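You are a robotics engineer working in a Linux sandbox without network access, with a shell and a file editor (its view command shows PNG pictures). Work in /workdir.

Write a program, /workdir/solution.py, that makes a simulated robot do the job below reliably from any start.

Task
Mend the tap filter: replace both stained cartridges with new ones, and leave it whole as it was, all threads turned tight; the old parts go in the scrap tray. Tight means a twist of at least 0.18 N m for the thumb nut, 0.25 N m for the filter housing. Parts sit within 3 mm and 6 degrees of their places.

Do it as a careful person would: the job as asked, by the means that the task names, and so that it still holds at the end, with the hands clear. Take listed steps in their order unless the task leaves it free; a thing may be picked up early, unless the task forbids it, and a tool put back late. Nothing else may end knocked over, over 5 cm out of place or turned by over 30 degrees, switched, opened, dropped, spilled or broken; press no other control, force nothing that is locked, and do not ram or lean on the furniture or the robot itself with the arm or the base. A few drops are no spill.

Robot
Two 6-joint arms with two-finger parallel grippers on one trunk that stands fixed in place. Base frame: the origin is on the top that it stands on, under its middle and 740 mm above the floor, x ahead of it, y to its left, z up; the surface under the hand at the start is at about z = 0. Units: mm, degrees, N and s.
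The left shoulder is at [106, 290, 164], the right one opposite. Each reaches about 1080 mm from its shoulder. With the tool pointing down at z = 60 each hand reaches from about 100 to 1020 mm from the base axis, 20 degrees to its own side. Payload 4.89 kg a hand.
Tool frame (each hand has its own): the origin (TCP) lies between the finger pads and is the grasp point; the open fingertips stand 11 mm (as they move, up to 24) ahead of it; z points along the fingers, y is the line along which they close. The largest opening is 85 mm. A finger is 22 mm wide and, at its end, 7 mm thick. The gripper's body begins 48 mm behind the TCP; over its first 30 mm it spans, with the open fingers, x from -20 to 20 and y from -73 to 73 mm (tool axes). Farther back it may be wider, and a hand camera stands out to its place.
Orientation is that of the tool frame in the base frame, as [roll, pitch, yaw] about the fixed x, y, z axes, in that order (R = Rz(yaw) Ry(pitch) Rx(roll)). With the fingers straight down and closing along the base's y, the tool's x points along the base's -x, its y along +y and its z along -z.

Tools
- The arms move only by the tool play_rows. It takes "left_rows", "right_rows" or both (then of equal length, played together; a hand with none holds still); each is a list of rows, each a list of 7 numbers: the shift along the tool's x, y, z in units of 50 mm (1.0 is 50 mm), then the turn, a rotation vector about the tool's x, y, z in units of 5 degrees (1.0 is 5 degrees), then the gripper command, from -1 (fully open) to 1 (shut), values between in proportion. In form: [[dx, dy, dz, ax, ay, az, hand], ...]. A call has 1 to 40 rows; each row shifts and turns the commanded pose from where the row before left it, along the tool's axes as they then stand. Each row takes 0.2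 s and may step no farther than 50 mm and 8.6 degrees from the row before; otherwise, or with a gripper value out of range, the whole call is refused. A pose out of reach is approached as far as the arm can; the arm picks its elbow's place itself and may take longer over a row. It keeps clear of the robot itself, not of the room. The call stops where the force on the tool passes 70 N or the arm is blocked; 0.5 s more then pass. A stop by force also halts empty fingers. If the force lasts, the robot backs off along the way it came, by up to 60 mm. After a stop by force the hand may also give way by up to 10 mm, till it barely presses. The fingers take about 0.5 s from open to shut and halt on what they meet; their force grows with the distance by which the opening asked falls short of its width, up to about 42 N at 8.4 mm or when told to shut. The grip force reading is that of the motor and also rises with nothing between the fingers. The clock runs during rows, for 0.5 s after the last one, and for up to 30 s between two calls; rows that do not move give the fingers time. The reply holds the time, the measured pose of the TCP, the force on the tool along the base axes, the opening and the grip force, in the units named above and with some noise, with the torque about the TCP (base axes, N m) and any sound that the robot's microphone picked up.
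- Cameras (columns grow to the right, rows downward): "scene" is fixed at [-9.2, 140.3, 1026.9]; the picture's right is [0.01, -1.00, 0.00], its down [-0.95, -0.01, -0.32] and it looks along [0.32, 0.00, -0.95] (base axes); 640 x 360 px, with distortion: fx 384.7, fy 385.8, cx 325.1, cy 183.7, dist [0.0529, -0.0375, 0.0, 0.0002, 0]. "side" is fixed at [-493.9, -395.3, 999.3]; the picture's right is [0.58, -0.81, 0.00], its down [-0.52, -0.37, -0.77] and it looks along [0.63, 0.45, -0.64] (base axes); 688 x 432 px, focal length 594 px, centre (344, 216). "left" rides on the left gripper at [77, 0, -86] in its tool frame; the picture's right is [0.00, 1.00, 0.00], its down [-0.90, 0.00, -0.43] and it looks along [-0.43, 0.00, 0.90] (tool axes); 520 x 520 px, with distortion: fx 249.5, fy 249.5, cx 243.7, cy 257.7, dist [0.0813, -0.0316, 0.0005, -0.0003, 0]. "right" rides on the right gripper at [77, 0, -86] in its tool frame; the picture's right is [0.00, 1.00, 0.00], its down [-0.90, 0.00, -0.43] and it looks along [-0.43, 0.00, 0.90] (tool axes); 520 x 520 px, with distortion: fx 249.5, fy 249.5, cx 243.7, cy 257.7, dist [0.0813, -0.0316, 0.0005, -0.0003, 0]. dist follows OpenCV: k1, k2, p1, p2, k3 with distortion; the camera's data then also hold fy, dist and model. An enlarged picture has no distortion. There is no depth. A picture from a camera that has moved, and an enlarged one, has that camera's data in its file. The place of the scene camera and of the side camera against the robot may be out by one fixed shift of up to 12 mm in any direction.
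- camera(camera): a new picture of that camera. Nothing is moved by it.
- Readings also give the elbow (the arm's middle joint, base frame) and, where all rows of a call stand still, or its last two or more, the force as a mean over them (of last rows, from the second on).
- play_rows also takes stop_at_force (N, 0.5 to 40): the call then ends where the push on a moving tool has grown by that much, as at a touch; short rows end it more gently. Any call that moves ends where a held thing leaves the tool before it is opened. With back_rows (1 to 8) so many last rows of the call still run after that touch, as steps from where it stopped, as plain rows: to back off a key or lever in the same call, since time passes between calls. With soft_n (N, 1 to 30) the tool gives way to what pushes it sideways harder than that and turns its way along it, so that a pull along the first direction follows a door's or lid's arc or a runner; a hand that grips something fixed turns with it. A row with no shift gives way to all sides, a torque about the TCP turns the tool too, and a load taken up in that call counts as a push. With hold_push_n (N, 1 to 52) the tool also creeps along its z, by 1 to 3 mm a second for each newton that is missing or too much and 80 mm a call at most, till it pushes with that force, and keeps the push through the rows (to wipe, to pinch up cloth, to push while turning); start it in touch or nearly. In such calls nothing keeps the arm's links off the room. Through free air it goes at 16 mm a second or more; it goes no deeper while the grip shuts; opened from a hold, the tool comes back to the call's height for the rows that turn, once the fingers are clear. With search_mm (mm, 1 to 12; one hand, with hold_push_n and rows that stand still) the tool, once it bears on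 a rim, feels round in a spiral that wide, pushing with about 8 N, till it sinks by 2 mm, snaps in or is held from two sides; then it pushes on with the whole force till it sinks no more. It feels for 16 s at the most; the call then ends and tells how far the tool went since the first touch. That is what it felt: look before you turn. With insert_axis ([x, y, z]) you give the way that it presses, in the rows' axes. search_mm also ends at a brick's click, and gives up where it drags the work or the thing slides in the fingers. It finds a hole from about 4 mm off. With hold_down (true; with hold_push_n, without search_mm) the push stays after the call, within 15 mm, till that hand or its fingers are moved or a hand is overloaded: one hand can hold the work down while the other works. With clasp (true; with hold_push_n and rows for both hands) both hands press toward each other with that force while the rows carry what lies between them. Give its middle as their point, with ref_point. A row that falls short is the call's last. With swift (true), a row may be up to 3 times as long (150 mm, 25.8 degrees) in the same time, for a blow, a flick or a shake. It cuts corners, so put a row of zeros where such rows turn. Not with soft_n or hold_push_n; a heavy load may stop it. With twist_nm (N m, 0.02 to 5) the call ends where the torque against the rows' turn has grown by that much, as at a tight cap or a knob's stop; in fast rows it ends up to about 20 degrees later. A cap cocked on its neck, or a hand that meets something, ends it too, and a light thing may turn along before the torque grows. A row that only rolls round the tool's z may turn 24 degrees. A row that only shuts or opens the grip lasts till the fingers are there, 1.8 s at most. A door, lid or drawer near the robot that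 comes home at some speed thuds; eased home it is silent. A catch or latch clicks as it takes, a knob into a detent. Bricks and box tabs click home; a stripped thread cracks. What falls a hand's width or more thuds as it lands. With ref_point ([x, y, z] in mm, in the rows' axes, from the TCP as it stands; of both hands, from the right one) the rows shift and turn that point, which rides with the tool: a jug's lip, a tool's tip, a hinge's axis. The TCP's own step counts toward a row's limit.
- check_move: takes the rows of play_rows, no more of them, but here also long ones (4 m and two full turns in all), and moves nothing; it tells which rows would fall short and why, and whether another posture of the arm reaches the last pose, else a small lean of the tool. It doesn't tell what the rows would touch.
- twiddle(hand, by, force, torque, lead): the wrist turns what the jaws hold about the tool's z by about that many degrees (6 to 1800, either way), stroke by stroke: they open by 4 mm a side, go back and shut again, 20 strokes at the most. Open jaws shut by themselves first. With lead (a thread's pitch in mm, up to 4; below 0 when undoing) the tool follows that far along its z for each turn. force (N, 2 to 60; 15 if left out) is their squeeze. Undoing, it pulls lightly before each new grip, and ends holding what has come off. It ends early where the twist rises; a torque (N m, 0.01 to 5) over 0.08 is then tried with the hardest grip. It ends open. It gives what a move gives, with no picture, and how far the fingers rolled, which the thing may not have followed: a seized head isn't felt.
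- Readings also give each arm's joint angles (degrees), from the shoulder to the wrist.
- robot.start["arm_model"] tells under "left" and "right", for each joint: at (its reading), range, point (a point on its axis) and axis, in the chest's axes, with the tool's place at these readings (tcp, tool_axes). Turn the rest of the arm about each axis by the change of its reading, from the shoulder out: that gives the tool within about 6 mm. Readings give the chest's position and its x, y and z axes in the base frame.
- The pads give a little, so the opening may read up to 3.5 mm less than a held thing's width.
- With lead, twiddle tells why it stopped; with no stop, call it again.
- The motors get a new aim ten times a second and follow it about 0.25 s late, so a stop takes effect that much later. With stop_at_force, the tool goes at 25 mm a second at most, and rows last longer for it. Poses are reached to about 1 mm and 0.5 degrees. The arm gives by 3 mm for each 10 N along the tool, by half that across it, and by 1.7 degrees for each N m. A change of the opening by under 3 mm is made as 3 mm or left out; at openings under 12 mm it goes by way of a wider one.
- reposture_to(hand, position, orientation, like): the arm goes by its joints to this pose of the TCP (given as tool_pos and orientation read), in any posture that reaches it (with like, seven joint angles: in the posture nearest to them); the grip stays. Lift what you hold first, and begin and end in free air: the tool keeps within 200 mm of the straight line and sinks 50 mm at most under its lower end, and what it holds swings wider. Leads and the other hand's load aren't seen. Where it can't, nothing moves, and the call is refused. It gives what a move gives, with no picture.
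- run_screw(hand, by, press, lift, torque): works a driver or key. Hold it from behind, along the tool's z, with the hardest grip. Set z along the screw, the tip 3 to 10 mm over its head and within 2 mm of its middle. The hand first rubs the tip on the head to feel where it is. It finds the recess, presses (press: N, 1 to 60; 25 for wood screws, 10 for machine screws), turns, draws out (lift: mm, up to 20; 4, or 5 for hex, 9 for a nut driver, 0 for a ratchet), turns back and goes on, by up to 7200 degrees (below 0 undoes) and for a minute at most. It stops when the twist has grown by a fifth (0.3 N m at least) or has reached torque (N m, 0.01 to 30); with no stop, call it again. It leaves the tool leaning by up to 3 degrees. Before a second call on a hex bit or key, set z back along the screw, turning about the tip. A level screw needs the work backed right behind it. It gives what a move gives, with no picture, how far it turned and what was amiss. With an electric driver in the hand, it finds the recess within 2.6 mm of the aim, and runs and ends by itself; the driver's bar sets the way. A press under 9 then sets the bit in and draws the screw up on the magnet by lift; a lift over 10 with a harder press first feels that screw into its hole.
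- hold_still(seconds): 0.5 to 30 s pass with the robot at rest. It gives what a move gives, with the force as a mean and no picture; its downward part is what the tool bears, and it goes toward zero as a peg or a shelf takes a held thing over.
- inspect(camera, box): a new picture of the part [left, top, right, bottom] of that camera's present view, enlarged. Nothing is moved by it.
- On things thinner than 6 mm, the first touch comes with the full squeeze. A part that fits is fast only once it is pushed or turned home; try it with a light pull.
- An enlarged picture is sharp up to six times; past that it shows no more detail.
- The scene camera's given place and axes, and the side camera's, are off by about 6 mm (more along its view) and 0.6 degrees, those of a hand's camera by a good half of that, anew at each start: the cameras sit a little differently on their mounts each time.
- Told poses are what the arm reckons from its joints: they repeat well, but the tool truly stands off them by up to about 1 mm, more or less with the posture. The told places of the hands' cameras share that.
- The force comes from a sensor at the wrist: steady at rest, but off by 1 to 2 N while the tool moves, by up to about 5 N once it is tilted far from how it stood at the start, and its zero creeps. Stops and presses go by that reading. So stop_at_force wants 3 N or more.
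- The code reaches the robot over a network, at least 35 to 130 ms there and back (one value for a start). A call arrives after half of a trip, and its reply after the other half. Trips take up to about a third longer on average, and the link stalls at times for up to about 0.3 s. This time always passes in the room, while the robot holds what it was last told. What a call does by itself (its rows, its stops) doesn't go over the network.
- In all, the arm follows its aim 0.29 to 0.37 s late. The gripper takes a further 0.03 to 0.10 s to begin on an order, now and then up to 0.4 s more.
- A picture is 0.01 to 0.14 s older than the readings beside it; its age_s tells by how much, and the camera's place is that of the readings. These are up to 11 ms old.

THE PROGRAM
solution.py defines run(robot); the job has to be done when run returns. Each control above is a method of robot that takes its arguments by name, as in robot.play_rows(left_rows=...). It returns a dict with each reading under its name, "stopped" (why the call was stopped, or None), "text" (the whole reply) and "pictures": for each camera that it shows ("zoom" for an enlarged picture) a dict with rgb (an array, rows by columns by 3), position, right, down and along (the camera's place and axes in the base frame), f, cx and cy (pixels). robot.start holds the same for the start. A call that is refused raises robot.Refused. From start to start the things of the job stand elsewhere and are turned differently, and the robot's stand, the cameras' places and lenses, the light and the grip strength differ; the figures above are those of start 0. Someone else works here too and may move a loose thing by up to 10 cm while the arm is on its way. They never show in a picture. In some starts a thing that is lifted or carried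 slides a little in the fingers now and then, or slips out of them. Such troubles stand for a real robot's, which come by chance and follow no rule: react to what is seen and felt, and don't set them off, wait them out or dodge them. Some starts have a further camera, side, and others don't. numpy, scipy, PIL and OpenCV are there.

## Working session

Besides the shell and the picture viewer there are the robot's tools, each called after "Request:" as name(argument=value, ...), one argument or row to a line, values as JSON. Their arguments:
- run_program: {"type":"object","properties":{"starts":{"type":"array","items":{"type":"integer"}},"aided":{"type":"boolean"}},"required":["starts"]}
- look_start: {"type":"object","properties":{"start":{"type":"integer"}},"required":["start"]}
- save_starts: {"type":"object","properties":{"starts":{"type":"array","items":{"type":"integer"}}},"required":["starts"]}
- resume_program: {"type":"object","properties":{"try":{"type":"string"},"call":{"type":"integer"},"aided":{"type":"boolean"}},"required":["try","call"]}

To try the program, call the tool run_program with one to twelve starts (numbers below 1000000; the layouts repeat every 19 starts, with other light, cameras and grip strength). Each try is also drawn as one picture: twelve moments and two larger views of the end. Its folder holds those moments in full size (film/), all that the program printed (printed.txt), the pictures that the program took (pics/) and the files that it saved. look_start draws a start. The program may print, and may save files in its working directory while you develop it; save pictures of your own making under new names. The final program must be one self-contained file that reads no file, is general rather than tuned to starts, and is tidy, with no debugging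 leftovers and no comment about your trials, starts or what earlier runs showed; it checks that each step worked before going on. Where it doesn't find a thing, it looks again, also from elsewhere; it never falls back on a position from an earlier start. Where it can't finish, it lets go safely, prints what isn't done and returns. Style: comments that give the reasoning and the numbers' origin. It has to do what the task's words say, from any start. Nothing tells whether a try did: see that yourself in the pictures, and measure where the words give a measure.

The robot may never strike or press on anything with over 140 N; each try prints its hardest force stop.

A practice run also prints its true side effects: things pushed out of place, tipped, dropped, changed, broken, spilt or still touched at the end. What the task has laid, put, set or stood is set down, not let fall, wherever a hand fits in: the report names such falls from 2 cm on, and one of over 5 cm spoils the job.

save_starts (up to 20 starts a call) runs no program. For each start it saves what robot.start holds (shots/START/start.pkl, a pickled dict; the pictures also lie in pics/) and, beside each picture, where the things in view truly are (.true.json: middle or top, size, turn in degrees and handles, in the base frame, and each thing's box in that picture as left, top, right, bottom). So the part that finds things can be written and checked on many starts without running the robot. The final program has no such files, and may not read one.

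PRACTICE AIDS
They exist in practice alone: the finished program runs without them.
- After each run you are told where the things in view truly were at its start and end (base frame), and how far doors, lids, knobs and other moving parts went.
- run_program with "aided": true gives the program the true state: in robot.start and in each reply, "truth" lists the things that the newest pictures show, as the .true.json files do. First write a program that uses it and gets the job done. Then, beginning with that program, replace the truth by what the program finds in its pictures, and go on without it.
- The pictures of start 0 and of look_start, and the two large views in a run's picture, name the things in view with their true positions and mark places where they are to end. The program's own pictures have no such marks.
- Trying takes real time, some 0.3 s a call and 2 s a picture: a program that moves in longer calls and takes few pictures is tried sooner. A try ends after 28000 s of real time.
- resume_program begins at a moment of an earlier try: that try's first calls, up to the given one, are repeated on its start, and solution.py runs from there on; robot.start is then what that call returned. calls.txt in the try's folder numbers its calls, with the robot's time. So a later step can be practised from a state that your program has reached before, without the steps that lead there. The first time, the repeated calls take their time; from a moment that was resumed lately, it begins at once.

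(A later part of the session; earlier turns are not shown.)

```bash
cd /workdir; python3 -c "
import pickle,json,glob
for s in range(20):
    d=pickle.load(open(f'shots/{s}/start.pkl','rb'))
    print('==',s,list(d['pictures']), d['left_tool_pos'], d['right_tool_pos'], d['pictures']['scene']['position'], d['chest position'])
    seen={}
    for f in glob.glob(f'shots/{s}/pics/*.true.json'):
        t=json.load(open(f))
        for o in (t if isinstance(t,list) else t['things']):
            k=json.dumps({a:b for a,b in o.items() if a!='box'})
            seen.setdefault(k,[]).append(f.split('_')[-1].split('.')[0])
    for k in sorted(seen): print('  ',k,seen[k])
"
```

```text
== 0 ['scene', 'right', 'left', 'side'] [513.6, 438.8, 324.3] [547.2, -124.3, 337.4] [  -9.2  140.3 1026.9] [-0.3, -0.1, 164.1]
   {"name": "carbon cartridge", "centre": [219.0, 102.0, 75.0], "size": [42.0, 42.0, 17.0], "yaw": -94.0, "tilt": 0, "foot_top_z": [67.0, 84.0]} ['side', 'scene', 'right', 'left']
   {"name": "filter housing", "centre": [219.0, 102.0, 92.0], "size": [57.0, 57.0, 104.0], "yaw": -94.0, "tilt": 0, "foot_top_z": [40.0, 144.0]} ['side', 'scene', 'right', 'left']
   {"name": "leaflet", "centre": [567.0, 207.0, 132.0], "size": [420.0, 193.0, 265.0], "yaw": -100.0, "tilt": 0, "foot_top_z": [0.0, 265.0]} ['side', 'scene', 'right', 'left']
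   {"name": "resin cartridge", "centre": [219.0, 102.0, 109.0], "size": [42.0, 42.0, 17.0], "yaw": -94.0, "tilt": 0, "foot_top_z": [101.0, 118.0]} ['side', 'scene', 'right', 'left']
   {"name": "scrap tray", "centre": [314.0, -93.0, 14.0], "size": [150.0, 110.0, 28.0], "yaw": 61.0, "tilt": 0, "foot_top_z": [0.0, 28.0]} ['side', 'scene', 'right', 'left']
   {"name": "scrap", "top": [314.0, -93.0, 4.0], "size": [144.0, 104.0], "yaw": 61.0} ['side', 'scene', 'right', 'left']
   {"name": "sediment cartridge", "centre": [113.0, 87.0, 8.0], "size": [42.0, 42.0, 17.0], "yaw": 104.0, "tilt": 0, "foot_top_z": [0.0, 17.0]} ['side', 'scene', 'right', 'left']
   {"name": "sediment cartridge", "centre": [135.0, -195.0, 8.0], "size": [42.0, 42.0, 17.0], "yaw": 90.0, "tilt": 0, "foot_top_z": [0.0, 17.0]} ['side', 'scene', 'right', 'left']
   {"name": "stained cartridge", "centre": [219.0, 102.0, 58.0], "size": [42.0, 42.0, 17.0], "yaw": -94.0, "tilt": 0, "foot_top_z": [50.0, 67.0]} ['side', 'scene', 'right', 'left']
   {"name": "stained cartridge", "centre": [219.0, 102.0, 92.0], "size": [42.0, 42.0, 17.0], "yaw": -94.0, "tilt": 0, "foot_top_z": [84.0, 101.0]} ['side', 'scene', 'right', 'left']
== 1 ['scene', 'right', 'left', 'side'] [524.0, 418.3, 367.2] [463.6, -102.5, 395.8] [  59.3  165.4 1013.4] [-0.0, -0.0, 164.0]
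   {"name": "bowl seal", "centre": [314.0, 100.0, 37.0], "size": [57.0, 57.0, 4.0], "yaw": -98.0, "tilt": 0, "foot_top_z": [35.0, 39.0]} ['side', 'scene', 'right', 'left']
   {"name": "carbon cartridge", "centre": [314.0, 100.0, 75.0], "size": [42.0, 42.0, 17.0], "yaw": -98.0, "tilt": 0, "foot_top_z": [66.0, 83.0]} ['side', 'scene', 'right', 'left']
   {"name": "filter housing", "centre": [314.0, 100.0, 91.0], "size": [57.0, 57.0, 104.0], "yaw": -98.0, "tilt": 0, "foot_top_z": [39.0, 144.0]} ['side', 'scene', 'right', 'left']
   {"name": "leaflet", "centre": [594.0, -5.0, 132.0], "size": [420.0, 193.0, 265.0], "yaw": -108.0, "tilt": 0, "foot_top_z": [-1.0, 265.0]} ['side', 'scene', 'right', 'left']
   {"name": "resin cartridge", "centre": [314.0, 100.0, 109.0], "size": [42.0, 42.0, 17.0], "yaw": -98.0, "tilt": 0, "foot_top_z": [100.0, 117.0]} ['side', 'scene', 'right', 'left']
   {"name": "scrap tray", "centre": [292.0, -127.0, 13.0], "size": [150.0, 110.0, 28.0], "yaw": -95.0, "tilt": 0, "foot_top_z": [-1.0, 27.0]} ['side', 'scene', 'right', 'left']
   {"name": "scrap", "top": [292.0, -127.0, 3.0], "size": [144.0, 104.0], "yaw": -95.0} ['side', 'scene', 'right', 'left']
   {"name": "sediment cartridge", "centre": [111.0, -89.0, 8.0], "size": [42.0, 42.0, 17.0], "yaw": 46.0, "tilt": 0, "foot_top_z": [-1.0, 16.0]} ['side', 'scene', 'right', 'left']
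   {"name": "sediment cartridge", "centre": [219.0, 170.0, 8.0], "size": [42.0, 42.0, 17.0], "yaw": 42.0, "tilt": 0, "foot_top_z": [-1.0, 16.0]} ['side', 'scene', 'right', 'left']
   {"name": "stained cartridge", "centre": [314.0, 100.0, 58.0], "size": [42.0, 42.0, 17.0], "yaw": -98.0, "tilt": 0, "foot_top_z": [49.0, 66.0]} ['side', 'scene', 'right', 'left']
   {"name": "stained cartridge", "centre": [314.0, 100.0, 92.0], "size": [42.0, 42.0, 17.0], "yaw": -98.0, "tilt": 0, "foot_top_z": [83.0, 100.0]} ['side', 'scene', 'right', 'left']
== 2 ['scene', 'right', 'left', 'side'] [545.8, 504.9, 374.7] [471.1, -59.0, 411.3] [ 145.6    6.4 1121.6] [-0.1, 0.1, 164.0]
   {"name": "bowl seal", "centre": [226.0, 141.0, 34.0], "size": [57.0, 57.0, 4.0], "yaw": -78.0, "tilt": 0, "foot_top_z": [32.0, 36.0]} ['side', 'scene', 'right', 'left']
   {"name": "carbon cartridge", "centre": [226.0, 141.0, 71.0], "size": [42.0, 42.0, 17.0], "yaw": -78.0, "tilt": 0, "foot_top_z": [63.0, 80.0]} ['side', 'scene', 'right', 'left']
   {"name": "filter housing", "centre": [226.0, 141.0, 88.0], "size": [57.0, 57.0, 104.0], "yaw": -78.0, "tilt": 0, "foot_top_z": [36.0, 140.0]} ['side', 'scene', 'right', 'left']
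   {"name": "leaflet", "centre": [545.0, 83.0, 128.0], "size": [420.0, 193.0, 265.0], "yaw": -83.0, "tilt": 0, "foot_top_z": [-4.0, 261.0]} ['side', 'scene', 'right', 'left']
   {"name": "resin cartridge", "centre": [226.0, 141.0, 105.0], "size": [42.0, 42.0, 17.0], "yaw": -78.0, "tilt": 0, "foot_top_z": [97.0, 114.0]} ['side', 'scene', 'right', 'left']
   {"name": "scrap tray", "centre": [326.0, -154.0, 10.0], "size": [150.0, 110.0, 28.0], "yaw": -88.0, "tilt": 0, "foot_top_z": [-4.0, 24.0]} ['side', 'scene', 'right', 'left']
   {"name": "scrap", "top": [326.0, -154.0, 0.0], "size": [144.0, 104.0], "yaw": -88.0} ['side', 'scene', 'right', 'left']
   {"name": "sediment cartridge", "centre": [134.0, 105.0, 4.0], "size": [42.0, 42.0, 17.0], "yaw": -165.0, "tilt": 0, "foot_top_z": [-4.0, 13.0]} ['side', 'scene', 'right', 'left']
   {"name": "sediment cartridge", "centre": [180.0, -20.0, 4.0], "size": [42.0, 42.0, 17.0], "yaw": 147.0, "tilt": 0, "foot_top_z": [-4.0, 13.0]} ['side', 'scene', 'right', 'left']
   {"name": "stained cartridge", "centre": [226.0, 141.0, 54.0], "size": [42.0, 42.0, 17.0], "yaw": -78.0, "tilt": 0, "foot_top_z": [46.0, 63.0]} ['side', 'scene', 'right', 'left']
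   {"name": "stained cartridge", "centre": [226.0, 141.0, 88.0], "size": [42.0, 42.0, 17.0], "yaw": -78.0, "tilt": 0, "foot_top_z": [80.0, 97.0]} ['side', 'scene', 'right', 'left']
   {"name": "thumb nut", "centre": [226.0, 141.0, 121.0], "size": [40.0, 40.0, 15.0], "yaw": -78.0, "tilt": 0, "foot_top_z": [114.0, 129.0]} ['side', 'scene', 'right', 'left']
== 3 ['scene', 'right', 'left', 'side'] [600.8, 466.8, 343.7] [470.8, -60.3, 385.6] [ 423.3  277.3 1118. ] [-0.1, 0.1, 164.0]
   {"name": "bowl seal", "centre": [286.0, 161.0, 29.0], "size": [57.0, 57.0, 4.0], "yaw": -120.0, "tilt": 0, "foot_top_z": [27.0, 31.0]} ['side', 'scene', 'right', 'left']
   {"name": "carbon cartridge", "centre": [286.0, 161.0, 67.0], "size": [42.0, 42.0, 17.0], "yaw": -120.0, "tilt": 0, "foot_top_z": [58.0, 75.0]} ['side', 'scene', 'right', 'left']
   {"name": "filter housing", "centre": [286.0, 161.0, 83.0], "size": [57.0, 57.0, 104.0], "yaw": -120.0, "tilt": 0, "foot_top_z": [31.0, 136.0]} ['side', 'scene', 'right', 'left']
   {"name": "leaflet", "centre": [527.0, 144.0, 124.0], "size": [420.0, 193.0, 265.0], "yaw": -136.0, "tilt": 0, "foot_top_z": [-9.0, 257.0]} ['side', 'scene', 'right', 'left']
   {"name": "resin cartridge", "centre": [286.0, 161.0, 101.0], "size": [42.0, 42.0, 17.0], "yaw": -120.0, "tilt": 0, "foot_top_z": [92.0, 109.0]} ['side', 'scene', 'right', 'left']
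   {"name": "scrap", "top": [233.0, -140.0, -5.0], "size": [144.0, 104.0], "yaw": 2.0} ['side', 'scene', 'right', 'left']
   {"name": "sediment cartridge", "centre": [127.0, 184.0, 0.0], "size": [42.0, 42.0, 17.0], "yaw": 169.0, "tilt": 0, "foot_top_z": [-9.0, 8.0]} ['side', 'scene', 'right', 'left']
   {"name": "sediment cartridge", "centre": [150.0, 43.0, 0.0], "size": [42.0, 42.0, 17.0], "yaw": 91.0, "tilt": 0, "foot_top_z": [-9.0, 8.0]} ['side', 'scene', 'right', 'left']
   {"name": "stained cartridge", "centre": [286.0, 161.0, 50.0], "size": [42.0, 42.0, 17.0], "yaw": -120.0, "tilt": 0, "foot_top_z": [41.0, 58.0]} ['side', 'scene', 'right', 'left']
   {"name": "stained cartridge", "centre": [286.0, 161.0, 84.0], "size": [42.0, 42.0, 17.0], "yaw": -120.0, "tilt": 0, "foot_top_z": [75.0, 92.0]} ['side', 'scene', 'right', 'left']
== 4 ['scene', 'right', 'left', 'side'] [407.6, 512.4, 365.5] [513.2, -282.0, 366.5] [-106.5  -25.  1114.5] [-0.0, -0.2, 164.1]
   {"name": "bowl seal", "centre": [284.0, 240.0, 33.0], "size": [57.0, 57.0, 4.0], "yaw": -82.0, "tilt": 0, "foot_top_z": [31.0, 35.0]} ['side', 'scene', 'right', 'left']
   {"name": "carbon cartridge", "centre": [284.0, 240.0, 70.0], "size": [42.0, 42.0, 17.0], "yaw": -82.0, "tilt": 0, "foot_top_z": [62.0, 79.0]} ['side', 'scene', 'right', 'left']
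   {"name": "filter housing", "centre": [284.0, 240.0, 87.0], "size": [57.0, 57.0, 104.0], "yaw": -82.0, "tilt": 0, "foot_top_z": [35.0, 139.0]} ['side', 'scene', 'right', 'left']
   {"name": "leaflet", "centre": [505.0, 363.0, 127.0], "size": [420.0, 193.0, 265.0], "yaw": -91.0, "tilt": 0, "foot_top_z": [-5.0, 260.0]} ['side', 'scene', 'right', 'left']
   {"name": "resin cartridge", "centre": [284.0, 240.0, 104.0], "size": [42.0, 42.0, 17.0], "yaw": -82.0, "tilt": 0, "foot_top_z": [96.0, 113.0]} ['side', 'scene', 'right', 'left']
   {"name": "scrap", "top": [177.0, -51.0, -1.0], "size": [144.0, 104.0], "yaw": -142.0} ['side', 'scene', 'right', 'left']
   {"name": "sediment cartridge", "centre": [165.0, 186.0, 3.0], "size": [42.0, 42.0, 17.0], "yaw": 118.0, "tilt": 0, "foot_top_z": [-5.0, 12.0]} ['side', 'scene', 'right', 'left']
   {"name": "sediment cartridge", "centre": [284.0, 113.0, 3.0], "size": [42.0, 42.0, 17.0], "yaw": -119.0, "tilt": 0, "foot_top_z": [-5.0, 12.0]} ['side', 'scene', 'right', 'left']
   {"name": "stained cartridge", "centre": [284.0, 240.0, 53.0], "size": [42.0, 42.0, 17.0], "yaw": -82.0, "tilt": 0, "foot_top_z": [45.0, 62.0]} ['side', 'scene', 'right', 'left']
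   {"name": "stained cartridge", "centre": [284.0, 240.0, 87.0], "size": [42.0, 42.0, 17.0], "yaw": -82.0, "tilt": 0, "foot_top_z": [79.0, 96.0]} ['side', 'scene', 'right', 'left']
   {"name": "thumb nut", "centre": [284.0, 240.0, 120.0], "size": [40.0, 40.0, 15.0], "yaw": -82.0, "tilt": 0, "foot_top_z": [113.0, 128.0]} ['side', 'scene', 'right', 'left']
== 5 ['scene', 'right', 'left', 'side'] [429.4, 360.5, 366.2] [459.4, -119.6, 387.0] [  7.6 222.5 982.3] [-0.1, 0.1, 164.0]
   {"name": "bowl seal", "centre": [274.0, 110.0, 33.0], "size": [57.0, 57.0, 4.0], "yaw": -101.0, "tilt": 0, "foot_top_z": [31.0, 35.0]} ['side', 'scene', 'right', 'left']
   {"name": "carbon cartridge", "centre": [274.0, 110.0, 70.0], "size": [42.0, 42.0, 17.0], "yaw": -101.0, "tilt": 0, "foot_top_z": [62.0, 79.0]} ['side', 'scene', 'right', 'left']
   {"name": "filter housing", "centre": [274.0, 110.0, 87.0], "size": [57.0, 57.0, 104.0], "yaw": -101.0, "tilt": 0, "foot_top_z": [35.0, 139.0]} ['side', 'scene', 'right', 'left']
   {"name": "leaflet", "centre": [530.0, -52.0, 127.0], "size": [420.0, 193.0, 265.0], "yaw": -89.0, "tilt": 0, "foot_top_z": [-5.0, 260.0]} ['side', 'scene', 'right', 'left']
   {"name": "resin cartridge", "centre": [274.0, 110.0, 104.0], "size": [42.0, 42.0, 17.0], "yaw": -101.0, "tilt": 0, "foot_top_z": [96.0, 113.0]} ['side', 'scene', 'right', 'left']
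   {"name": "scrap", "top": [207.0, -137.0, -1.0], "size": [144.0, 104.0], "yaw": -91.0} ['side', 'scene', 'right', 'left']
   {"name": "sediment cartridge", "centre": [117.0, 17.0, 3.0], "size": [42.0, 42.0, 17.0], "yaw": -140.0, "tilt": 0, "foot_top_z": [-5.0, 12.0]} ['side', 'scene', 'right', 'left']
   {"name": "sediment cartridge", "centre": [148.0, 115.0, 3.0], "size": [42.0, 42.0, 17.0], "yaw": -77.0, "tilt": 0, "foot_top_z": [-5.0, 12.0]} ['side', 'scene', 'right', 'left']
   {"name": "stained cartridge", "centre": [274.0, 110.0, 53.0], "size": [42.0, 42.0, 17.0], "yaw": -101.0, "tilt": 0, "foot_top_z": [45.0, 62.0]} ['side', 'scene', 'right', 'left']
   {"name": "stained cartridge", "centre": [274.0, 110.0, 87.0], "size": [42.0, 42.0, 17.0], "yaw": -101.0, "tilt": 0, "foot_top_z": [79.0, 96.0]} ['side', 'scene', 'right', 'left']
== 6 ['scene', 'right', 'left', 'side'] [457.0, 513.6, 374.0] [559.0, -42.5, 370.6] [-98.6   7.2 821.1] [-0.1, -0.1, 164.0]
   {"name": "bowl seal", "centre": [271.0, 163.0, 33.0], "size": [57.0, 57.0, 4.0], "yaw": -105.0, "tilt": 0, "foot_top_z": [31.0, 35.0]} ['side', 'scene', 'right', 'left']
   {"name": "carbon cartridge", "centre": [271.0, 163.0, 70.0], "size": [42.0, 42.0, 17.0], "yaw": -105.0, "tilt": 0, "foot_top_z": [62.0, 79.0]} ['side', 'scene', 'right', 'left']
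   {"name": "filter housing", "centre": [271.0, 163.0, 87.0], "size": [57.0, 57.0, 104.0], "yaw": -105.0, "tilt": 0, "foot_top_z": [35.0, 139.0]} ['side', 'scene', 'right', 'left']
   {"name": "leaflet", "centre": [586.0, 105.0, 128.0], "size": [420.0, 193.0, 265.0], "yaw": -99.0, "tilt": 0, "foot_top_z": [-5.0, 260.0]} ['side', 'scene', 'right', 'left']
   {"name": "resin cartridge", "centre": [271.0, 163.0, 104.0], "size": [42.0, 42.0, 17.0], "yaw": -105.0, "tilt": 0, "foot_top_z": [96.0, 113.0]} ['side', 'scene', 'right', 'left']
   {"name": "scrap", "top": [137.0, -157.0, -1.0], "size": [144.0, 104.0], "yaw": 106.0} ['side', 'scene', 'right', 'left']
   {"name": "sediment cartridge", "centre": [188.0, -5.0, 4.0], "size": [42.0, 42.0, 17.0], "yaw": -115.0, "tilt": 0, "foot_top_z": [-5.0, 12.0]} ['side', 'scene', 'right', 'left']
   {"name": "sediment cartridge", "centre": [418.0, 116.0, 4.0], "size": [42.0, 42.0, 17.0], "yaw": 73.0, "tilt": 0, "foot_top_z": [-5.0, 12.0]} ['side', 'scene', 'right', 'left']
   {"name": "stained cartridge", "centre": [271.0, 163.0, 54.0], "size": [42.0, 42.0, 17.0], "yaw": -105.0, "tilt": 0, "foot_top_z": [45.0, 62.0]} ['side', 'scene', 'right', 'left']
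   {"name": "stained cartridge", "centre": [271.0, 163.0, 87.0], "size": [42.0, 42.0, 17.0], "yaw": -105.0, "tilt": 0, "foot_top_z": [79.0, 96.0]} ['side', 'scene', 'right', 'left']
== 7 ['scene', 'right', 'left', 'side'] [502.1, 250.0, 390.2] [537.3, -161.3, 330.9] [ -6.9  56.  995.9] [-0.0, -0.1, 164.1]
   {"name": "bowl seal", "centre": [321.0, 85.0, 36.0], "size": [57.0, 57.0, 4.0], "yaw": -99.0, "tilt": 0, "foot_top_z": [34.0, 38.0]} ['side', 'scene', 'right', 'left']
   {"name": "carbon cartridge", "centre": [321.0, 85.0, 73.0], "size": [42.0, 42.0, 17.0], "yaw": -99.0, "tilt": 0, "foot_top_z": [64.0, 81.0]} ['side', 'scene', 'right', 'left']
   {"name": "filter housing", "centre": [321.0, 85.0, 90.0], "size": [57.0, 57.0, 104.0], "yaw": -99.0, "tilt": 0, "foot_top_z": [38.0, 142.0]} ['side', 'scene', 'right', 'left']
   {"name": "leaflet", "centre": [645.0, 116.0, 130.0], "size": [420.0, 193.0, 265.0], "yaw": -115.0, "tilt": 0, "foot_top_z": [-2.0, 263.0]} ['side', 'scene', 'right', 'left']
   {"name": "resin cartridge", "centre": [321.0, 85.0, 107.0], "size": [42.0, 42.0, 17.0], "yaw": -99.0, "tilt": 0, "foot_top_z": [98.0, 115.0]} ['side', 'scene', 'right', 'left']
   {"name": "scrap tray", "centre": [343.0, -107.0, 12.0], "size": [150.0, 110.0, 28.0], "yaw": -77.0, "tilt": 0, "foot_top_z": [-2.0, 26.0]} ['side', 'scene', 'right', 'left']
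   {"name": "scrap", "top": [343.0, -107.0, 2.0], "size": [144.0, 104.0], "yaw": -77.0} ['side', 'scene', 'right', 'left']
< truncated lines 90-149 >
...e": "scrap", "top": [158.0, -130.0, -1.0], "size": [144.0, 104.0], "yaw": 150.0} ['side', 'scene', 'right', 'left']
   {"name": "sediment cartridge", "centre": [145.0, 112.0, 3.0], "size": [42.0, 42.0, 17.0], "yaw": 50.0, "tilt": 0, "foot_top_z": [-5.0, 12.0]} ['side', 'scene', 'right', 'left']
   {"name": "sediment cartridge", "centre": [317.0, 52.0, 3.0], "size": [42.0, 42.0, 17.0], "yaw": -19.0, "tilt": 0, "foot_top_z": [-5.0, 12.0]} ['side', 'scene', 'right', 'left']
   {"name": "stained cartridge", "centre": [252.0, 172.0, 53.0], "size": [42.0, 42.0, 17.0], "yaw": -76.0, "tilt": 0, "foot_top_z": [45.0, 62.0]} ['side', 'scene', 'right', 'left']
   {"name": "stained cartridge", "centre": [252.0, 172.0, 87.0], "size": [42.0, 42.0, 17.0], "yaw": -76.0, "tilt": 0, "foot_top_z": [79.0, 96.0]} ['side', 'scene', 'right', 'left']
== 13 ['scene', 'right', 'left', 'side'] [385.1, -44.7, 350.0] [466.6, -484.3, 349.9] [ 343.7   67.1 1140.1] [-0.2, -0.0, 164.2]
   {"name": "carbon cartridge", "centre": [101.0, -118.0, 66.0], "size": [42.0, 42.0, 17.0], "yaw": 121.0, "tilt": 0, "foot_top_z": [57.0, 74.0]} ['side', 'scene', 'right', 'left']
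   {"name": "filter housing", "centre": [101.0, -118.0, 82.0], "size": [57.0, 57.0, 104.0], "yaw": 121.0, "tilt": 0, "foot_top_z": [30.0, 135.0]} ['side', 'scene', 'right', 'left']
   {"name": "resin cartridge", "centre": [101.0, -118.0, 100.0], "size": [42.0, 42.0, 17.0], "yaw": 121.0, "tilt": 0, "foot_top_z": [91.0, 108.0]} ['side', 'scene', 'right', 'left']
   {"name": "scrap tray", "centre": [215.0, 169.0, 4.0], "size": [150.0, 110.0, 28.0], "yaw": 149.0, "tilt": 0, "foot_top_z": [-10.0, 18.0]} ['side', 'scene', 'right', 'left']
   {"name": "scrap", "top": [215.0, 169.0, -6.0], "size": [144.0, 104.0], "yaw": 149.0} ['side', 'scene', 'right', 'left']
   {"name": "sediment cartridge", "centre": [-11.0, -126.0, -1.0], "size": [42.0, 42.0, 17.0], "yaw": -7.0, "tilt": 0, "foot_top_z": [-10.0, 7.0]} ['side', 'scene', 'right', 'left']
   {"name": "sediment cartridge", "centre": [209.0, -62.0, -1.0], "size": [42.0, 42.0, 17.0], "yaw": -21.0, "tilt": 0, "foot_top_z": [-10.0, 7.0]} ['side', 'scene', 'right', 'left']
   {"name": "stained cartridge", "centre": [101.0, -118.0, 49.0], "size": [42.0, 42.0, 17.0], "yaw": 121.0, "tilt": 0, "foot_top_z": [40.0, 57.0]} ['side', 'scene', 'right', 'left']
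   {"name": "stained cartridge", "centre": [101.0, -118.0, 83.0], "size": [42.0, 42.0, 17.0], "yaw": 121.0, "tilt": 0, "foot_top_z": [74.0, 91.0]} ['side', 'scene', 'right', 'left']
== 14 ['scene', 'right', 'left', 'side'] [609.7, 413.2, 375.1] [549.2, -115.4, 349.5] [ 103.9  -23.6 1059.4] [-0.1, 0.1, 164.1]
   {"name": "bowl seal", "centre": [269.0, 92.0, 31.0], "size": [57.0, 57.0, 4.0], "yaw": -78.0, "tilt": 0, "foot_top_z": [29.0, 33.0]} ['side', 'scene', 'right', 'left']
   {"name": "carbon cartridge", "centre": [269.0, 92.0, 69.0], "size": [42.0, 42.0, 17.0], "yaw": -78.0, "tilt": 0, "foot_top_z": [60.0, 77.0]} ['side', 'scene', 'right', 'left']
   {"name": "filter housing", "centre": [269.0, 92.0, 86.0], "size": [57.0, 57.0, 104.0], "yaw": -78.0, "tilt": 0, "foot_top_z": [33.0, 138.0]} ['side', 'scene', 'right', 'left']
   {"name": "leaflet", "centre": [542.0, 265.0, 126.0], "size": [420.0, 193.0, 265.0], "yaw": -65.0, "tilt": 0, "foot_top_z": [-7.0, 259.0]} ['side', 'scene', 'right', 'left']
   {"name": "resin cartridge", "centre": [269.0, 92.0, 103.0], "size": [42.0, 42.0, 17.0], "yaw": -78.0, "tilt": 0, "foot_top_z": [94.0, 111.0]} ['side', 'scene', 'right', 'left']
   {"name": "scrap tray", "centre": [319.0, -126.0, 7.0], "size": [150.0, 110.0, 28.0], "yaw": 74.0, "tilt": 0, "foot_top_z": [-7.0, 21.0]} ['side', 'scene', 'right', 'left']
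   {"name": "scrap", "top": [319.0, -126.0, -3.0], "size": [144.0, 104.0], "yaw": 74.0} ['side', 'scene', 'right', 'left']
   {"name": "sediment cartridge", "centre": [127.0, -127.0, 2.0], "size": [42.0, 42.0, 17.0], "yaw": 118.0, "tilt": 0, "foot_top_z": [-7.0, 10.0]} ['side', 'scene', 'right', 'left']
   {"name": "sediment cartridge", "centre": [161.0, 116.0, 2.0], "size": [42.0, 42.0, 17.0], "yaw": -26.0, "tilt": 0, "foot_top_z": [-7.0, 10.0]} ['side', 'scene', 'right', 'left']
   {"name": "stained cartridge", "centre": [269.0, 92.0, 52.0], "size": [42.0, 42.0, 17.0], "yaw": -78.0, "tilt": 0, "foot_top_z": [43.0, 60.0]} ['side', 'scene', 'right', 'left']
   {"name": "stained cartridge", "centre": [269.0, 92.0, 86.0], "size": [42.0, 42.0, 17.0], "yaw": -78.0, "tilt": 0, "foot_top_z": [77.0, 94.0]} ['side', 'scene', 'right', 'left']
== 15 ['scene', 'right', 'left', 'side'] [531.8, 598.9, 349.8] [474.0, -24.3, 412.3] [-167.5   63.2 1375.9] [0.0, -0.0, 164.0]
   {"name": "bowl seal", "centre": [295.0, 204.0, 30.0], "size": [57.0, 57.0, 4.0], "yaw": -81.0, "tilt": 0, "foot_top_z": [28.0, 32.0]} ['side', 'scene', 'right', 'left']
   {"name": "carbon cartridge", "centre": [295.0, 204.0, 67.0], "size": [42.0, 42.0, 17.0], "yaw": -81.0, "tilt": 0, "foot_top_z": [59.0, 76.0]} ['side', 'scene', 'right', 'left']
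   {"name": "filter housing", "centre": [295.0, 204.0, 84.0], "size": [57.0, 57.0, 104.0], "yaw": -81.0, "tilt": 0, "foot_top_z": [32.0, 136.0]} ['side', 'scene', 'right', 'left']
   {"name": "leaflet", "centre": [553.0, 331.0, 124.0], "size": [420.0, 193.0, 265.0], "yaw": -94.0, "tilt": 0, "foot_top_z": [-8.0, 257.0]} ['side', 'scene', 'right', 'left']
   {"name": "resin cartridge", "centre": [295.0, 204.0, 101.0], "size": [42.0, 42.0, 17.0], "yaw": -81.0, "tilt": 0, "foot_top_z": [93.0, 110.0]} ['side', 'scene', 'right', 'left']
   {"name": "scrap tray", "centre": [445.0, -59.0, 6.0], "size": [150.0, 110.0, 28.0], "yaw": -48.0, "tilt": 0, "foot_top_z": [-8.0, 20.0]} ['side', 'scene', 'right', 'left']
   {"name": "scrap", "top": [445.0, -59.0, -4.0], "size": [144.0, 104.0], "yaw": -48.0} ['side', 'scene', 'right', 'left']
   {"name": "sediment cartridge", "centre": [384.0, 70.0, 0.0], "size": [42.0, 42.0, 17.0], "yaw": 65.0, "tilt": 0, "foot_top_z": [-8.0, 9.0]} ['side', 'scene', 'right', 'left']
   {"name": "sediment cartridge", "centre": [86.0, 11.0, 0.0], "size": [42.0, 42.0, 17.0], "yaw": 165.0, "tilt": 0, "foot_top_z": [-8.0, 9.0]} ['side', 'scene', 'right', 'left']
   {"name": "stained cartridge", "centre": [295.0, 204.0, 50.0], "size": [42.0, 42.0, 17.0], "yaw": -81.0, "tilt": 0, "foot_top_z": [42.0, 59.0]} ['side', 'scene', 'right', 'left']
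   {"name": "stained cartridge", "centre": [295.0, 204.0, 84.0], "size": [42.0, 42.0, 17.0], "yaw": -81.0, "tilt": 0, "foot_top_z": [76.0, 93.0]} ['side', 'scene', 'right', 'left']
== 16 ['scene', 'right', 'left', 'side'] [509.4, 420.0, 342.6] [387.3, -20.5, 378.9] [ -34.   159.1 1036.7] [-0.2, 0.0, 164.0]
   {"name": "bowl seal", "centre": [212.0, 96.0, 32.0], "size": [57.0, 57.0, 4.0], "yaw": -103.0, "tilt": 0, "foot_top_z": [30.0, 34.0]} ['side', 'scene', 'right', 'left']
   {"name": "carbon cartridge", "centre": [212.0, 96.0, 69.0], "size": [42.0, 42.0, 17.0], "yaw": -103.0, "tilt": 0, "foot_top_z": [61.0, 78.0]} ['side', 'scene', 'right', 'left']
   {"name": "filter housing", "centre": [212.0, 96.0, 86.0], "size": [57.0, 57.0, 104.0], "yaw": -103.0, "tilt": 0, "foot_top_z": [34.0, 138.0]} ['side', 'scene', 'right', 'left']
   {"name": "leaflet", "centre": [461.0, -69.0, 127.0], "size": [420.0, 193.0, 265.0], "yaw": -98.0, "tilt": 0, "foot_top_z": [-6.0, 259.0]} ['side', 'scene', 'right', 'left']
   {"name": "resin cartridge", "centre": [212.0, 96.0, 103.0], "size": [42.0, 42.0, 17.0], "yaw": -103.0, "tilt": 0, "foot_top_z": [95.0, 112.0]} ['side', 'scene', 'right', 'left']
   {"name": "scrap tray", "centre": [230.0, -95.0, 8.0], "size": [150.0, 110.0, 28.0], "yaw": -94.0, "tilt": 0, "foot_top_z": [-6.0, 22.0]} ['side', 'scene', 'right', 'left']
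   {"name": "scrap", "top": [230.0, -95.0, -2.0], "size": [144.0, 104.0], "yaw": -94.0} ['side', 'scene', 'right', 'left']
   {"name": "sediment cartridge", "centre": [291.0, 32.0, 2.0], "size": [42.0, 42.0, 17.0], "yaw": -84.0, "tilt": 0, "foot_top_z": [-6.0, 11.0]} ['side', 'scene', 'right', 'left']
   {"name": "sediment cartridge", "centre": [81.0, -40.0, 2.0], "size": [42.0, 42.0, 17.0], "yaw": -21.0, "tilt": 0, "foot_top_z": [-6.0, 11.0]} ['side', 'scene', 'right', 'left']
   {"name": "stained cartridge", "centre": [212.0, 96.0, 52.0], "size": [42.0, 42.0, 17.0], "yaw": -103.0, "tilt": 0, "foot_top_z": [44.0, 61.0]} ['side', 'scene', 'right', 'left']
   {"name": "stained cartridge", "centre": [212.0, 96.0, 86.0], "size": [42.0, 42.0, 17.0], "yaw": -103.0, "tilt": 0, "foot_top_z": [78.0, 95.0]} ['side', 'scene', 'right', 'left']
== 17 ['scene', 'right', 'left', 'side'] [472.4, 411.4, 353.5] [558.0, -62.5, 335.8] [  36.8  112.8 1034.1] [-0.1, 0.1, 164.0]
   {"name": "bowl seal", "centre": [277.0, 170.0, 34.0], "size": [57.0, 57.0, 4.0], "yaw": -77.0, "tilt": 0, "foot_top_z": [32.0, 36.0]} ['side', 'scene', 'right', 'left']
   {"name": "carbon cartridge", "centre": [277.0, 170.0, 72.0], "size": [42.0, 42.0, 17.0], "yaw": -77.0, "tilt": 0, "foot_top_z": [63.0, 80.0]} ['side', 'scene', 'right', 'left']
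   {"name": "filter housing", "centre": [277.0, 170.0, 88.0], "size": [57.0, 57.0, 104.0], "yaw": -77.0, "tilt": 0, "foot_top_z": [36.0, 140.0]} ['side', 'scene', 'right', 'left']
   {"name": "leaflet", "centre": [579.0, 101.0, 129.0], "size": [420.0, 193.0, 265.0], "yaw": -87.0, "tilt": 0, "foot_top_z": [-4.0, 261.0]} ['side', 'scene', 'right', 'left']
   {"name": "resin cartridge", "centre": [277.0, 170.0, 106.0], "size": [42.0, 42.0, 17.0], "yaw": -77.0, "tilt": 0, "foot_top_z": [97.0, 114.0]} ['side', 'scene', 'right', 'left']
   {"name": "scrap tray", "centre": [305.0, -122.0, 10.0], "size": [150.0, 110.0, 28.0], "yaw": -67.0, "tilt": 0, "foot_top_z": [-4.0, 24.0]} ['side', 'scene', 'right', 'left']
   {"name": "scrap", "top": [305.0, -122.0, 0.0], "size": [144.0, 104.0], "yaw": -67.0} ['side', 'scene', 'right', 'left']
   {"name": "sediment cartridge", "centre": [198.0, 19.0, 5.0], "size": [42.0, 42.0, 17.0], "yaw": 20.0, "tilt": 0, "foot_top_z": [-4.0, 13.0]} ['side', 'scene', 'right', 'left']
   {"name": "sediment cartridge", "centre": [64.0, -123.0, 5.0], "size": [42.0, 42.0, 17.0], "yaw": -59.0, "tilt": 0, "foot_top_z": [-4.0, 13.0]} ['side', 'scene', 'right', 'left']
   {"name": "stained cartridge", "centre": [277.0, 170.0, 55.0], "size": [42.0, 42.0, 17.0], "yaw": -77.0, "tilt": 0, "foot_top_z": [46.0, 63.0]} ['side', 'scene', 'right', 'left']
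   {"name": "stained cartridge", "centre": [277.0, 170.0, 89.0], "size": [42.0, 42.0, 17.0], "yaw": -77.0, "tilt": 0, "foot_top_z": [80.0, 97.0]} ['side', 'scene', 'right', 'left']
== 18 ['scene', 'right', 'left', 'side'] [452.8, 331.5, 364.2] [540.9, -148.7, 369.2] [ 160.1   37.5 1045. ] [0.1, 0.0, 163.8]
   {"name": "bowl seal", "centre": [259.0, 99.0, 33.0], "size": [57.0, 57.0, 4.0], "yaw": -102.0, "tilt": 0, "foot_top_z": [31.0, 35.0]} ['side', 'scene', 'right', 'left']
   {"name": "carbon cartridge", "centre": [259.0, 99.0, 71.0], "size": [42.0, 42.0, 17.0], "yaw": -102.0, "tilt": 0, "foot_top_z": [62.0, 79.0]} ['side', 'scene', 'right', 'left']
   {"name": "filter housing", "centre": [259.0, 99.0, 88.0], "size": [57.0, 57.0, 104.0], "yaw": -102.0, "tilt": 0, "foot_top_z": [35.0, 140.0]} ['side', 'scene', 'right', 'left']
   {"name": "leaflet", "centre": [609.0, 113.0, 128.0], "size": [420.0, 193.0, 265.0], "yaw": -115.0, "tilt": 0, "foot_top_z": [-5.0, 261.0]} ['side', 'scene', 'right', 'left']
   {"name": "resin cartridge", "centre": [259.0, 99.0, 105.0], "size": [42.0, 42.0, 17.0], "yaw": -102.0, "tilt": 0, "foot_top_z": [96.0, 113.0]} ['side', 'scene', 'right', 'left']
   {"name": "scrap tray", "centre": [304.0, -118.0, 9.0], "size": [150.0, 110.0, 28.0], "yaw": -109.0, "tilt": 0, "foot_top_z": [-5.0, 23.0]} ['side', 'scene', 'right', 'left']
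   {"name": "scrap", "top": [304.0, -118.0, -1.0], "size": [144.0, 104.0], "yaw": -109.0} ['side', 'scene', 'right', 'left']
   {"name": "sediment cartridge", "centre": [102.0, -169.0, 4.0], "size": [42.0, 42.0, 17.0], "yaw": 19.0, "tilt": 0, "foot_top_z": [-5.0, 12.0]} ['side', 'scene', 'right', 'left']
   {"name": "sediment cartridge", "centre": [98.0, -39.0, 4.0], "size": [42.0, 42.0, 17.0], "yaw": 87.0, "tilt": 0, "foot_top_z": [-5.0, 12.0]} ['side', 'scene', 'right', 'left']
   {"name": "stained cartridge", "centre": [259.0, 99.0, 54.0], "size": [42.0, 42.0, 17.0], "yaw": -102.0, "tilt": 0, "foot_top_z": [45.0, 62.0]} ['side', 'scene', 'right', 'left']
   {"name": "stained cartridge", "centre": [259.0, 99.0, 88.0], "size": [42.0, 42.0, 17.0], "yaw": -102.0, "tilt": 0, "foot_top_z": [79.0, 96.0]} ['side', 'scene', 'right', 'left']
== 19 ['scene', 'right', 'left', 'side'] [444.2, 419.2, 326.0] [464.6, -95.5, 409.5] [ 147.7  -46.5 1048.8] [0.0, -0.0, 163.9]
   {"name": "bowl seal", "centre": [219.0, 102.0, 31.0], "size": [57.0, 57.0, 4.0], "yaw": -94.0, "tilt": 0, "foot_top_z": [29.0, 33.0]} ['side', 'scene', 'right', 'left']
   {"name": "carbon cartridge", "centre": [219.0, 102.0, 69.0], "size": [42.0, 42.0, 17.0], "yaw": -94.0, "tilt": 0, "foot_top_z": [60.0, 77.0]} ['side', 'scene', 'right', 'left']
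   {"name": "filter housing", "centre": [219.0, 102.0, 86.0], "size": [57.0, 57.0, 104.0], "yaw": -94.0, "tilt": 0, "foot_top_z": [33.0, 138.0]} ['side', 'scene', 'right', 'left']
   {"name": "leaflet", "centre": [567.0, 207.0, 126.0], "size": [420.0, 193.0, 265.0], "yaw": -100.0, "tilt": 0, "foot_top_z": [-7.0, 259.0]} ['side', 'scene', 'right', 'left']
   {"name": "resin cartridge", "centre": [219.0, 102.0, 103.0], "size": [42.0, 42.0, 17.0], "yaw": -94.0, "tilt": 0, "foot_top_z": [94.0, 111.0]} ['side', 'scene', 'right', 'left']
   {"name": "scrap tray", "centre": [314.0, -93.0, 7.0], "size": [150.0, 110.0, 28.0], "yaw": 61.0, "tilt": 0, "foot_top_z": [-7.0, 21.0]} ['side', 'scene', 'right', 'left']
   {"name": "scrap", "top": [314.0, -93.0, -3.0], "size": [144.0, 104.0], "yaw": 61.0} ['side', 'scene', 'right', 'left']
   {"name": "sediment cartridge", "centre": [113.0, 87.0, 2.0], "size": [42.0, 42.0, 17.0], "yaw": 104.0, "tilt": 0, "foot_top_z": [-7.0, 10.0]} ['side', 'scene', 'right', 'left']
   {"name": "sediment cartridge", "centre": [135.0, -195.0, 2.0], "size": [42.0, 42.0, 17.0], "yaw": 90.0, "tilt": 0, "foot_top_z": [-7.0, 10.0]} ['side', 'scene', 'right', 'left']
   {"name": "stained cartridge", "centre": [219.0, 102.0, 52.0], "size": [42.0, 42.0, 17.0], "yaw": -94.0, "tilt": 0, "foot_top_z": [43.0, 60.0]} ['side', 'scene', 'right', 'left']
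   {"name": "stained cartridge", "centre": [219.0, 102.0, 86.0], "size": [42.0, 42.0, 17.0], "yaw": -94.0, "tilt": 0, "foot_top_z": [77.0, 94.0]} ['side', 'scene', 'right', 'left']
   {"name": "thumb nut", "centre": [219.0, 102.0, 119.0], "size": [40.0, 40.0, 15.0], "yaw": -94.0, "tilt": 0, "foot_top_z": [111.0, 126.0]} ['side', 'scene', 'right', 'left']
```

```bash
cd /workdir; mkdir -p dev; cat > dev/common.py <<'E'
import pickle,json,glob,numpy as np
def truth(s):
    seen={}
    for f in glob.glob(f'/workdir/shots/{s}/pics/*.true.json'):
        for o in json.load(open(f))['things']:
            k=json.dumps({a:b for a,b in o.items() if a!='box'})
            seen[k]=o
    return list(seen.values())
def start(s): return pickle.load(open(f'/workdir/shots/{s}/start.pkl','rb'))
E
cd dev; python3 -c "
from common import *
for s in range(19):
    t=truth(s); d=start(s)
    g=lambda n:[o for o in t if o['name']==n]
    h=g('filter housing')[0]
    I=lambda v:[int(x) for x in v]
    st=sorted([o for o in t if 'cartridge' in o['name'] and o['centre'][:2]==h['centre'][:2]],key=lambda o:o['centre'][2])
    lo=[o for o in t if 'cartridge' in o['name'] and o['centre'][:2]!=h['centre'][:2]]
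    print(s,'H',I(h['centre']),int(h['yaw']),''.join(o['name'][:2] +' ' for o in st),[(o['name'][:3],I(o['centre'][:2])) for o in lo],'T',I(g('scrap')[0]['top']),int(g('scrap')[0]['yaw']),'L',[(I(o['centre'][:2]),int(o['yaw'])) for o in g('leaflet')], set(o['name'] for o in t)-{'leaflet','scrap','scrap tray','filter housing','bowl seal','thumb nut','resin cartridge','carbon cartridge','stained cartridge','sediment cartridge'})
import cv2
ims=[cv2.putText(start(s)['pictures']['scene']['rgb'][:,:,::-1].copy(),str(s),(10,30),0,1,(0,255,255),2) for s in range(20)]
print([i.shape for i in ims][:20])
ims=[cv2.resize(i,(640,360)) for i in ims]
cv2.imwrite('m1.png',np.vstack([np.hstack(ims[i:i+3]) for i in range(1,10,3)]))
cv2.imwrite('m2.png',np.vstack([np.hstack(ims[i:i+3]) for i in range(10,19,3)]))
"
```

```text
0 H [219, 102, 92] -94 st ca st re  [('sed', [113, 87]), ('sed', [135, -195])] T [314, -93, 4] 61 L [([567, 207], -100)] set()
1 H [314, 100, 91] -98 st ca st re  [('sed', [111, -89]), ('sed', [219, 170])] T [292, -127, 3] -95 L [([594, -5], -108)] set()
2 H [226, 141, 88] -78 st ca st re  [('sed', [134, 105]), ('sed', [180, -20])] T [326, -154, 0] -88 L [([545, 83], -83)] set()
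3 H [286, 161, 83] -120 st ca st re  [('sed', [127, 184]), ('sed', [150, 43])] T [233, -140, -5] 2 L [([527, 144], -136)] set()
4 H [284, 240, 87] -82 st ca st re  [('sed', [165, 186]), ('sed', [284, 113])] T [177, -51, -1] -142 L [([505, 363], -91)] set()
5 H [274, 110, 87] -101 st ca st re  [('sed', [117, 17]), ('sed', [148, 115])] T [207, -137, -1] -91 L [([530, -52], -89)] set()
6 H [271, 163, 87] -105 st ca st re  [('sed', [188, -5]), ('sed', [418, 116])] T [137, -157, -1] 106 L [([586, 105], -99)] set()
7 H [321, 85, 90] -99 st ca st re  [('sed', [91, 59]), ('sed', [212, 162])] T [343, -107, 2] -77 L [([645, 116], -115)] set()
8 H [317, 44, 91] -97 st ca st re  [('sed', [96, -82]), ('sed', [258, -125])] T [374, -234, 3] -123 L [([640, 143], -107)] set()
9 H [350, 158, 91] -90 st ca st re  [('sed', [176, -105]), ('sed', [216, 116])] T [396, -63, 3] 153 L [([671, 219], -83)] set()
10 H [243, 116, 88] -77 st ca st re  [('sed', [158, 6]), ('sed', [100, 123])] T [324, -90, -1] -84 L [([541, 272], -85)] set()
11 H [343, 130, 83] -98 st ca st re  [('sed', [333, -2]), ('sed', [257, -31])] T [181, 157, -5] 112 L [([559, 0], -103)] set()
12 H [252, 172, 87] -76 st ca st re  [('sed', [145, 112]), ('sed', [317, 52])] T [158, -130, -1] 150 L [([525, 361], -89)] set()
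13 H [101, -118, 82] 121 st ca st re  [('sed', [-11, -126]), ('sed', [209, -62])] T [215, 169, -6] 149 L [] set()
14 H [269, 92, 86] -78 st ca st re  [('sed', [127, -127]), ('sed', [161, 116])] T [319, -126, -3] 74 L [([542, 265], -65)] set()
15 H [295, 204, 84] -81 st ca st re  [('sed', [86, 11]), ('sed', [384, 70])] T [445, -59, -4] -48 L [([553, 331], -94)] set()
16 H [212, 96, 86] -103 st ca st re  [('sed', [291, 32]), ('sed', [81, -40])] T [230, -95, -2] -94 L [([461, -69], -98)] set()
17 H [277, 170, 88] -77 st ca st re  [('sed', [198, 19]), ('sed', [64, -123])] T [305, -122, 0] -67 L [([579, 101], -87)] set()
18 H [259, 99, 88] -102 st ca st re  [('sed', [98, -39]), ('sed', [102, -169])] T [304, -118, -1] -109 L [([609, 113], -115)] set()
[(360, 640, 3), (360, 640, 3), (360, 640, 3), (360, 640, 3), (360, 640, 3), (360, 640, 3), (360, 640, 3), (360, 640, 3), (360, 640, 3), (360, 640, 3), (360, 640, 3), (360, 640, 3), (360, 640, 3), (360, 640, 3), (360, 640, 3), (360, 640, 3), (360, 640, 3), (360, 640, 3), (360, 640, 3), (360, 640, 3)]
```

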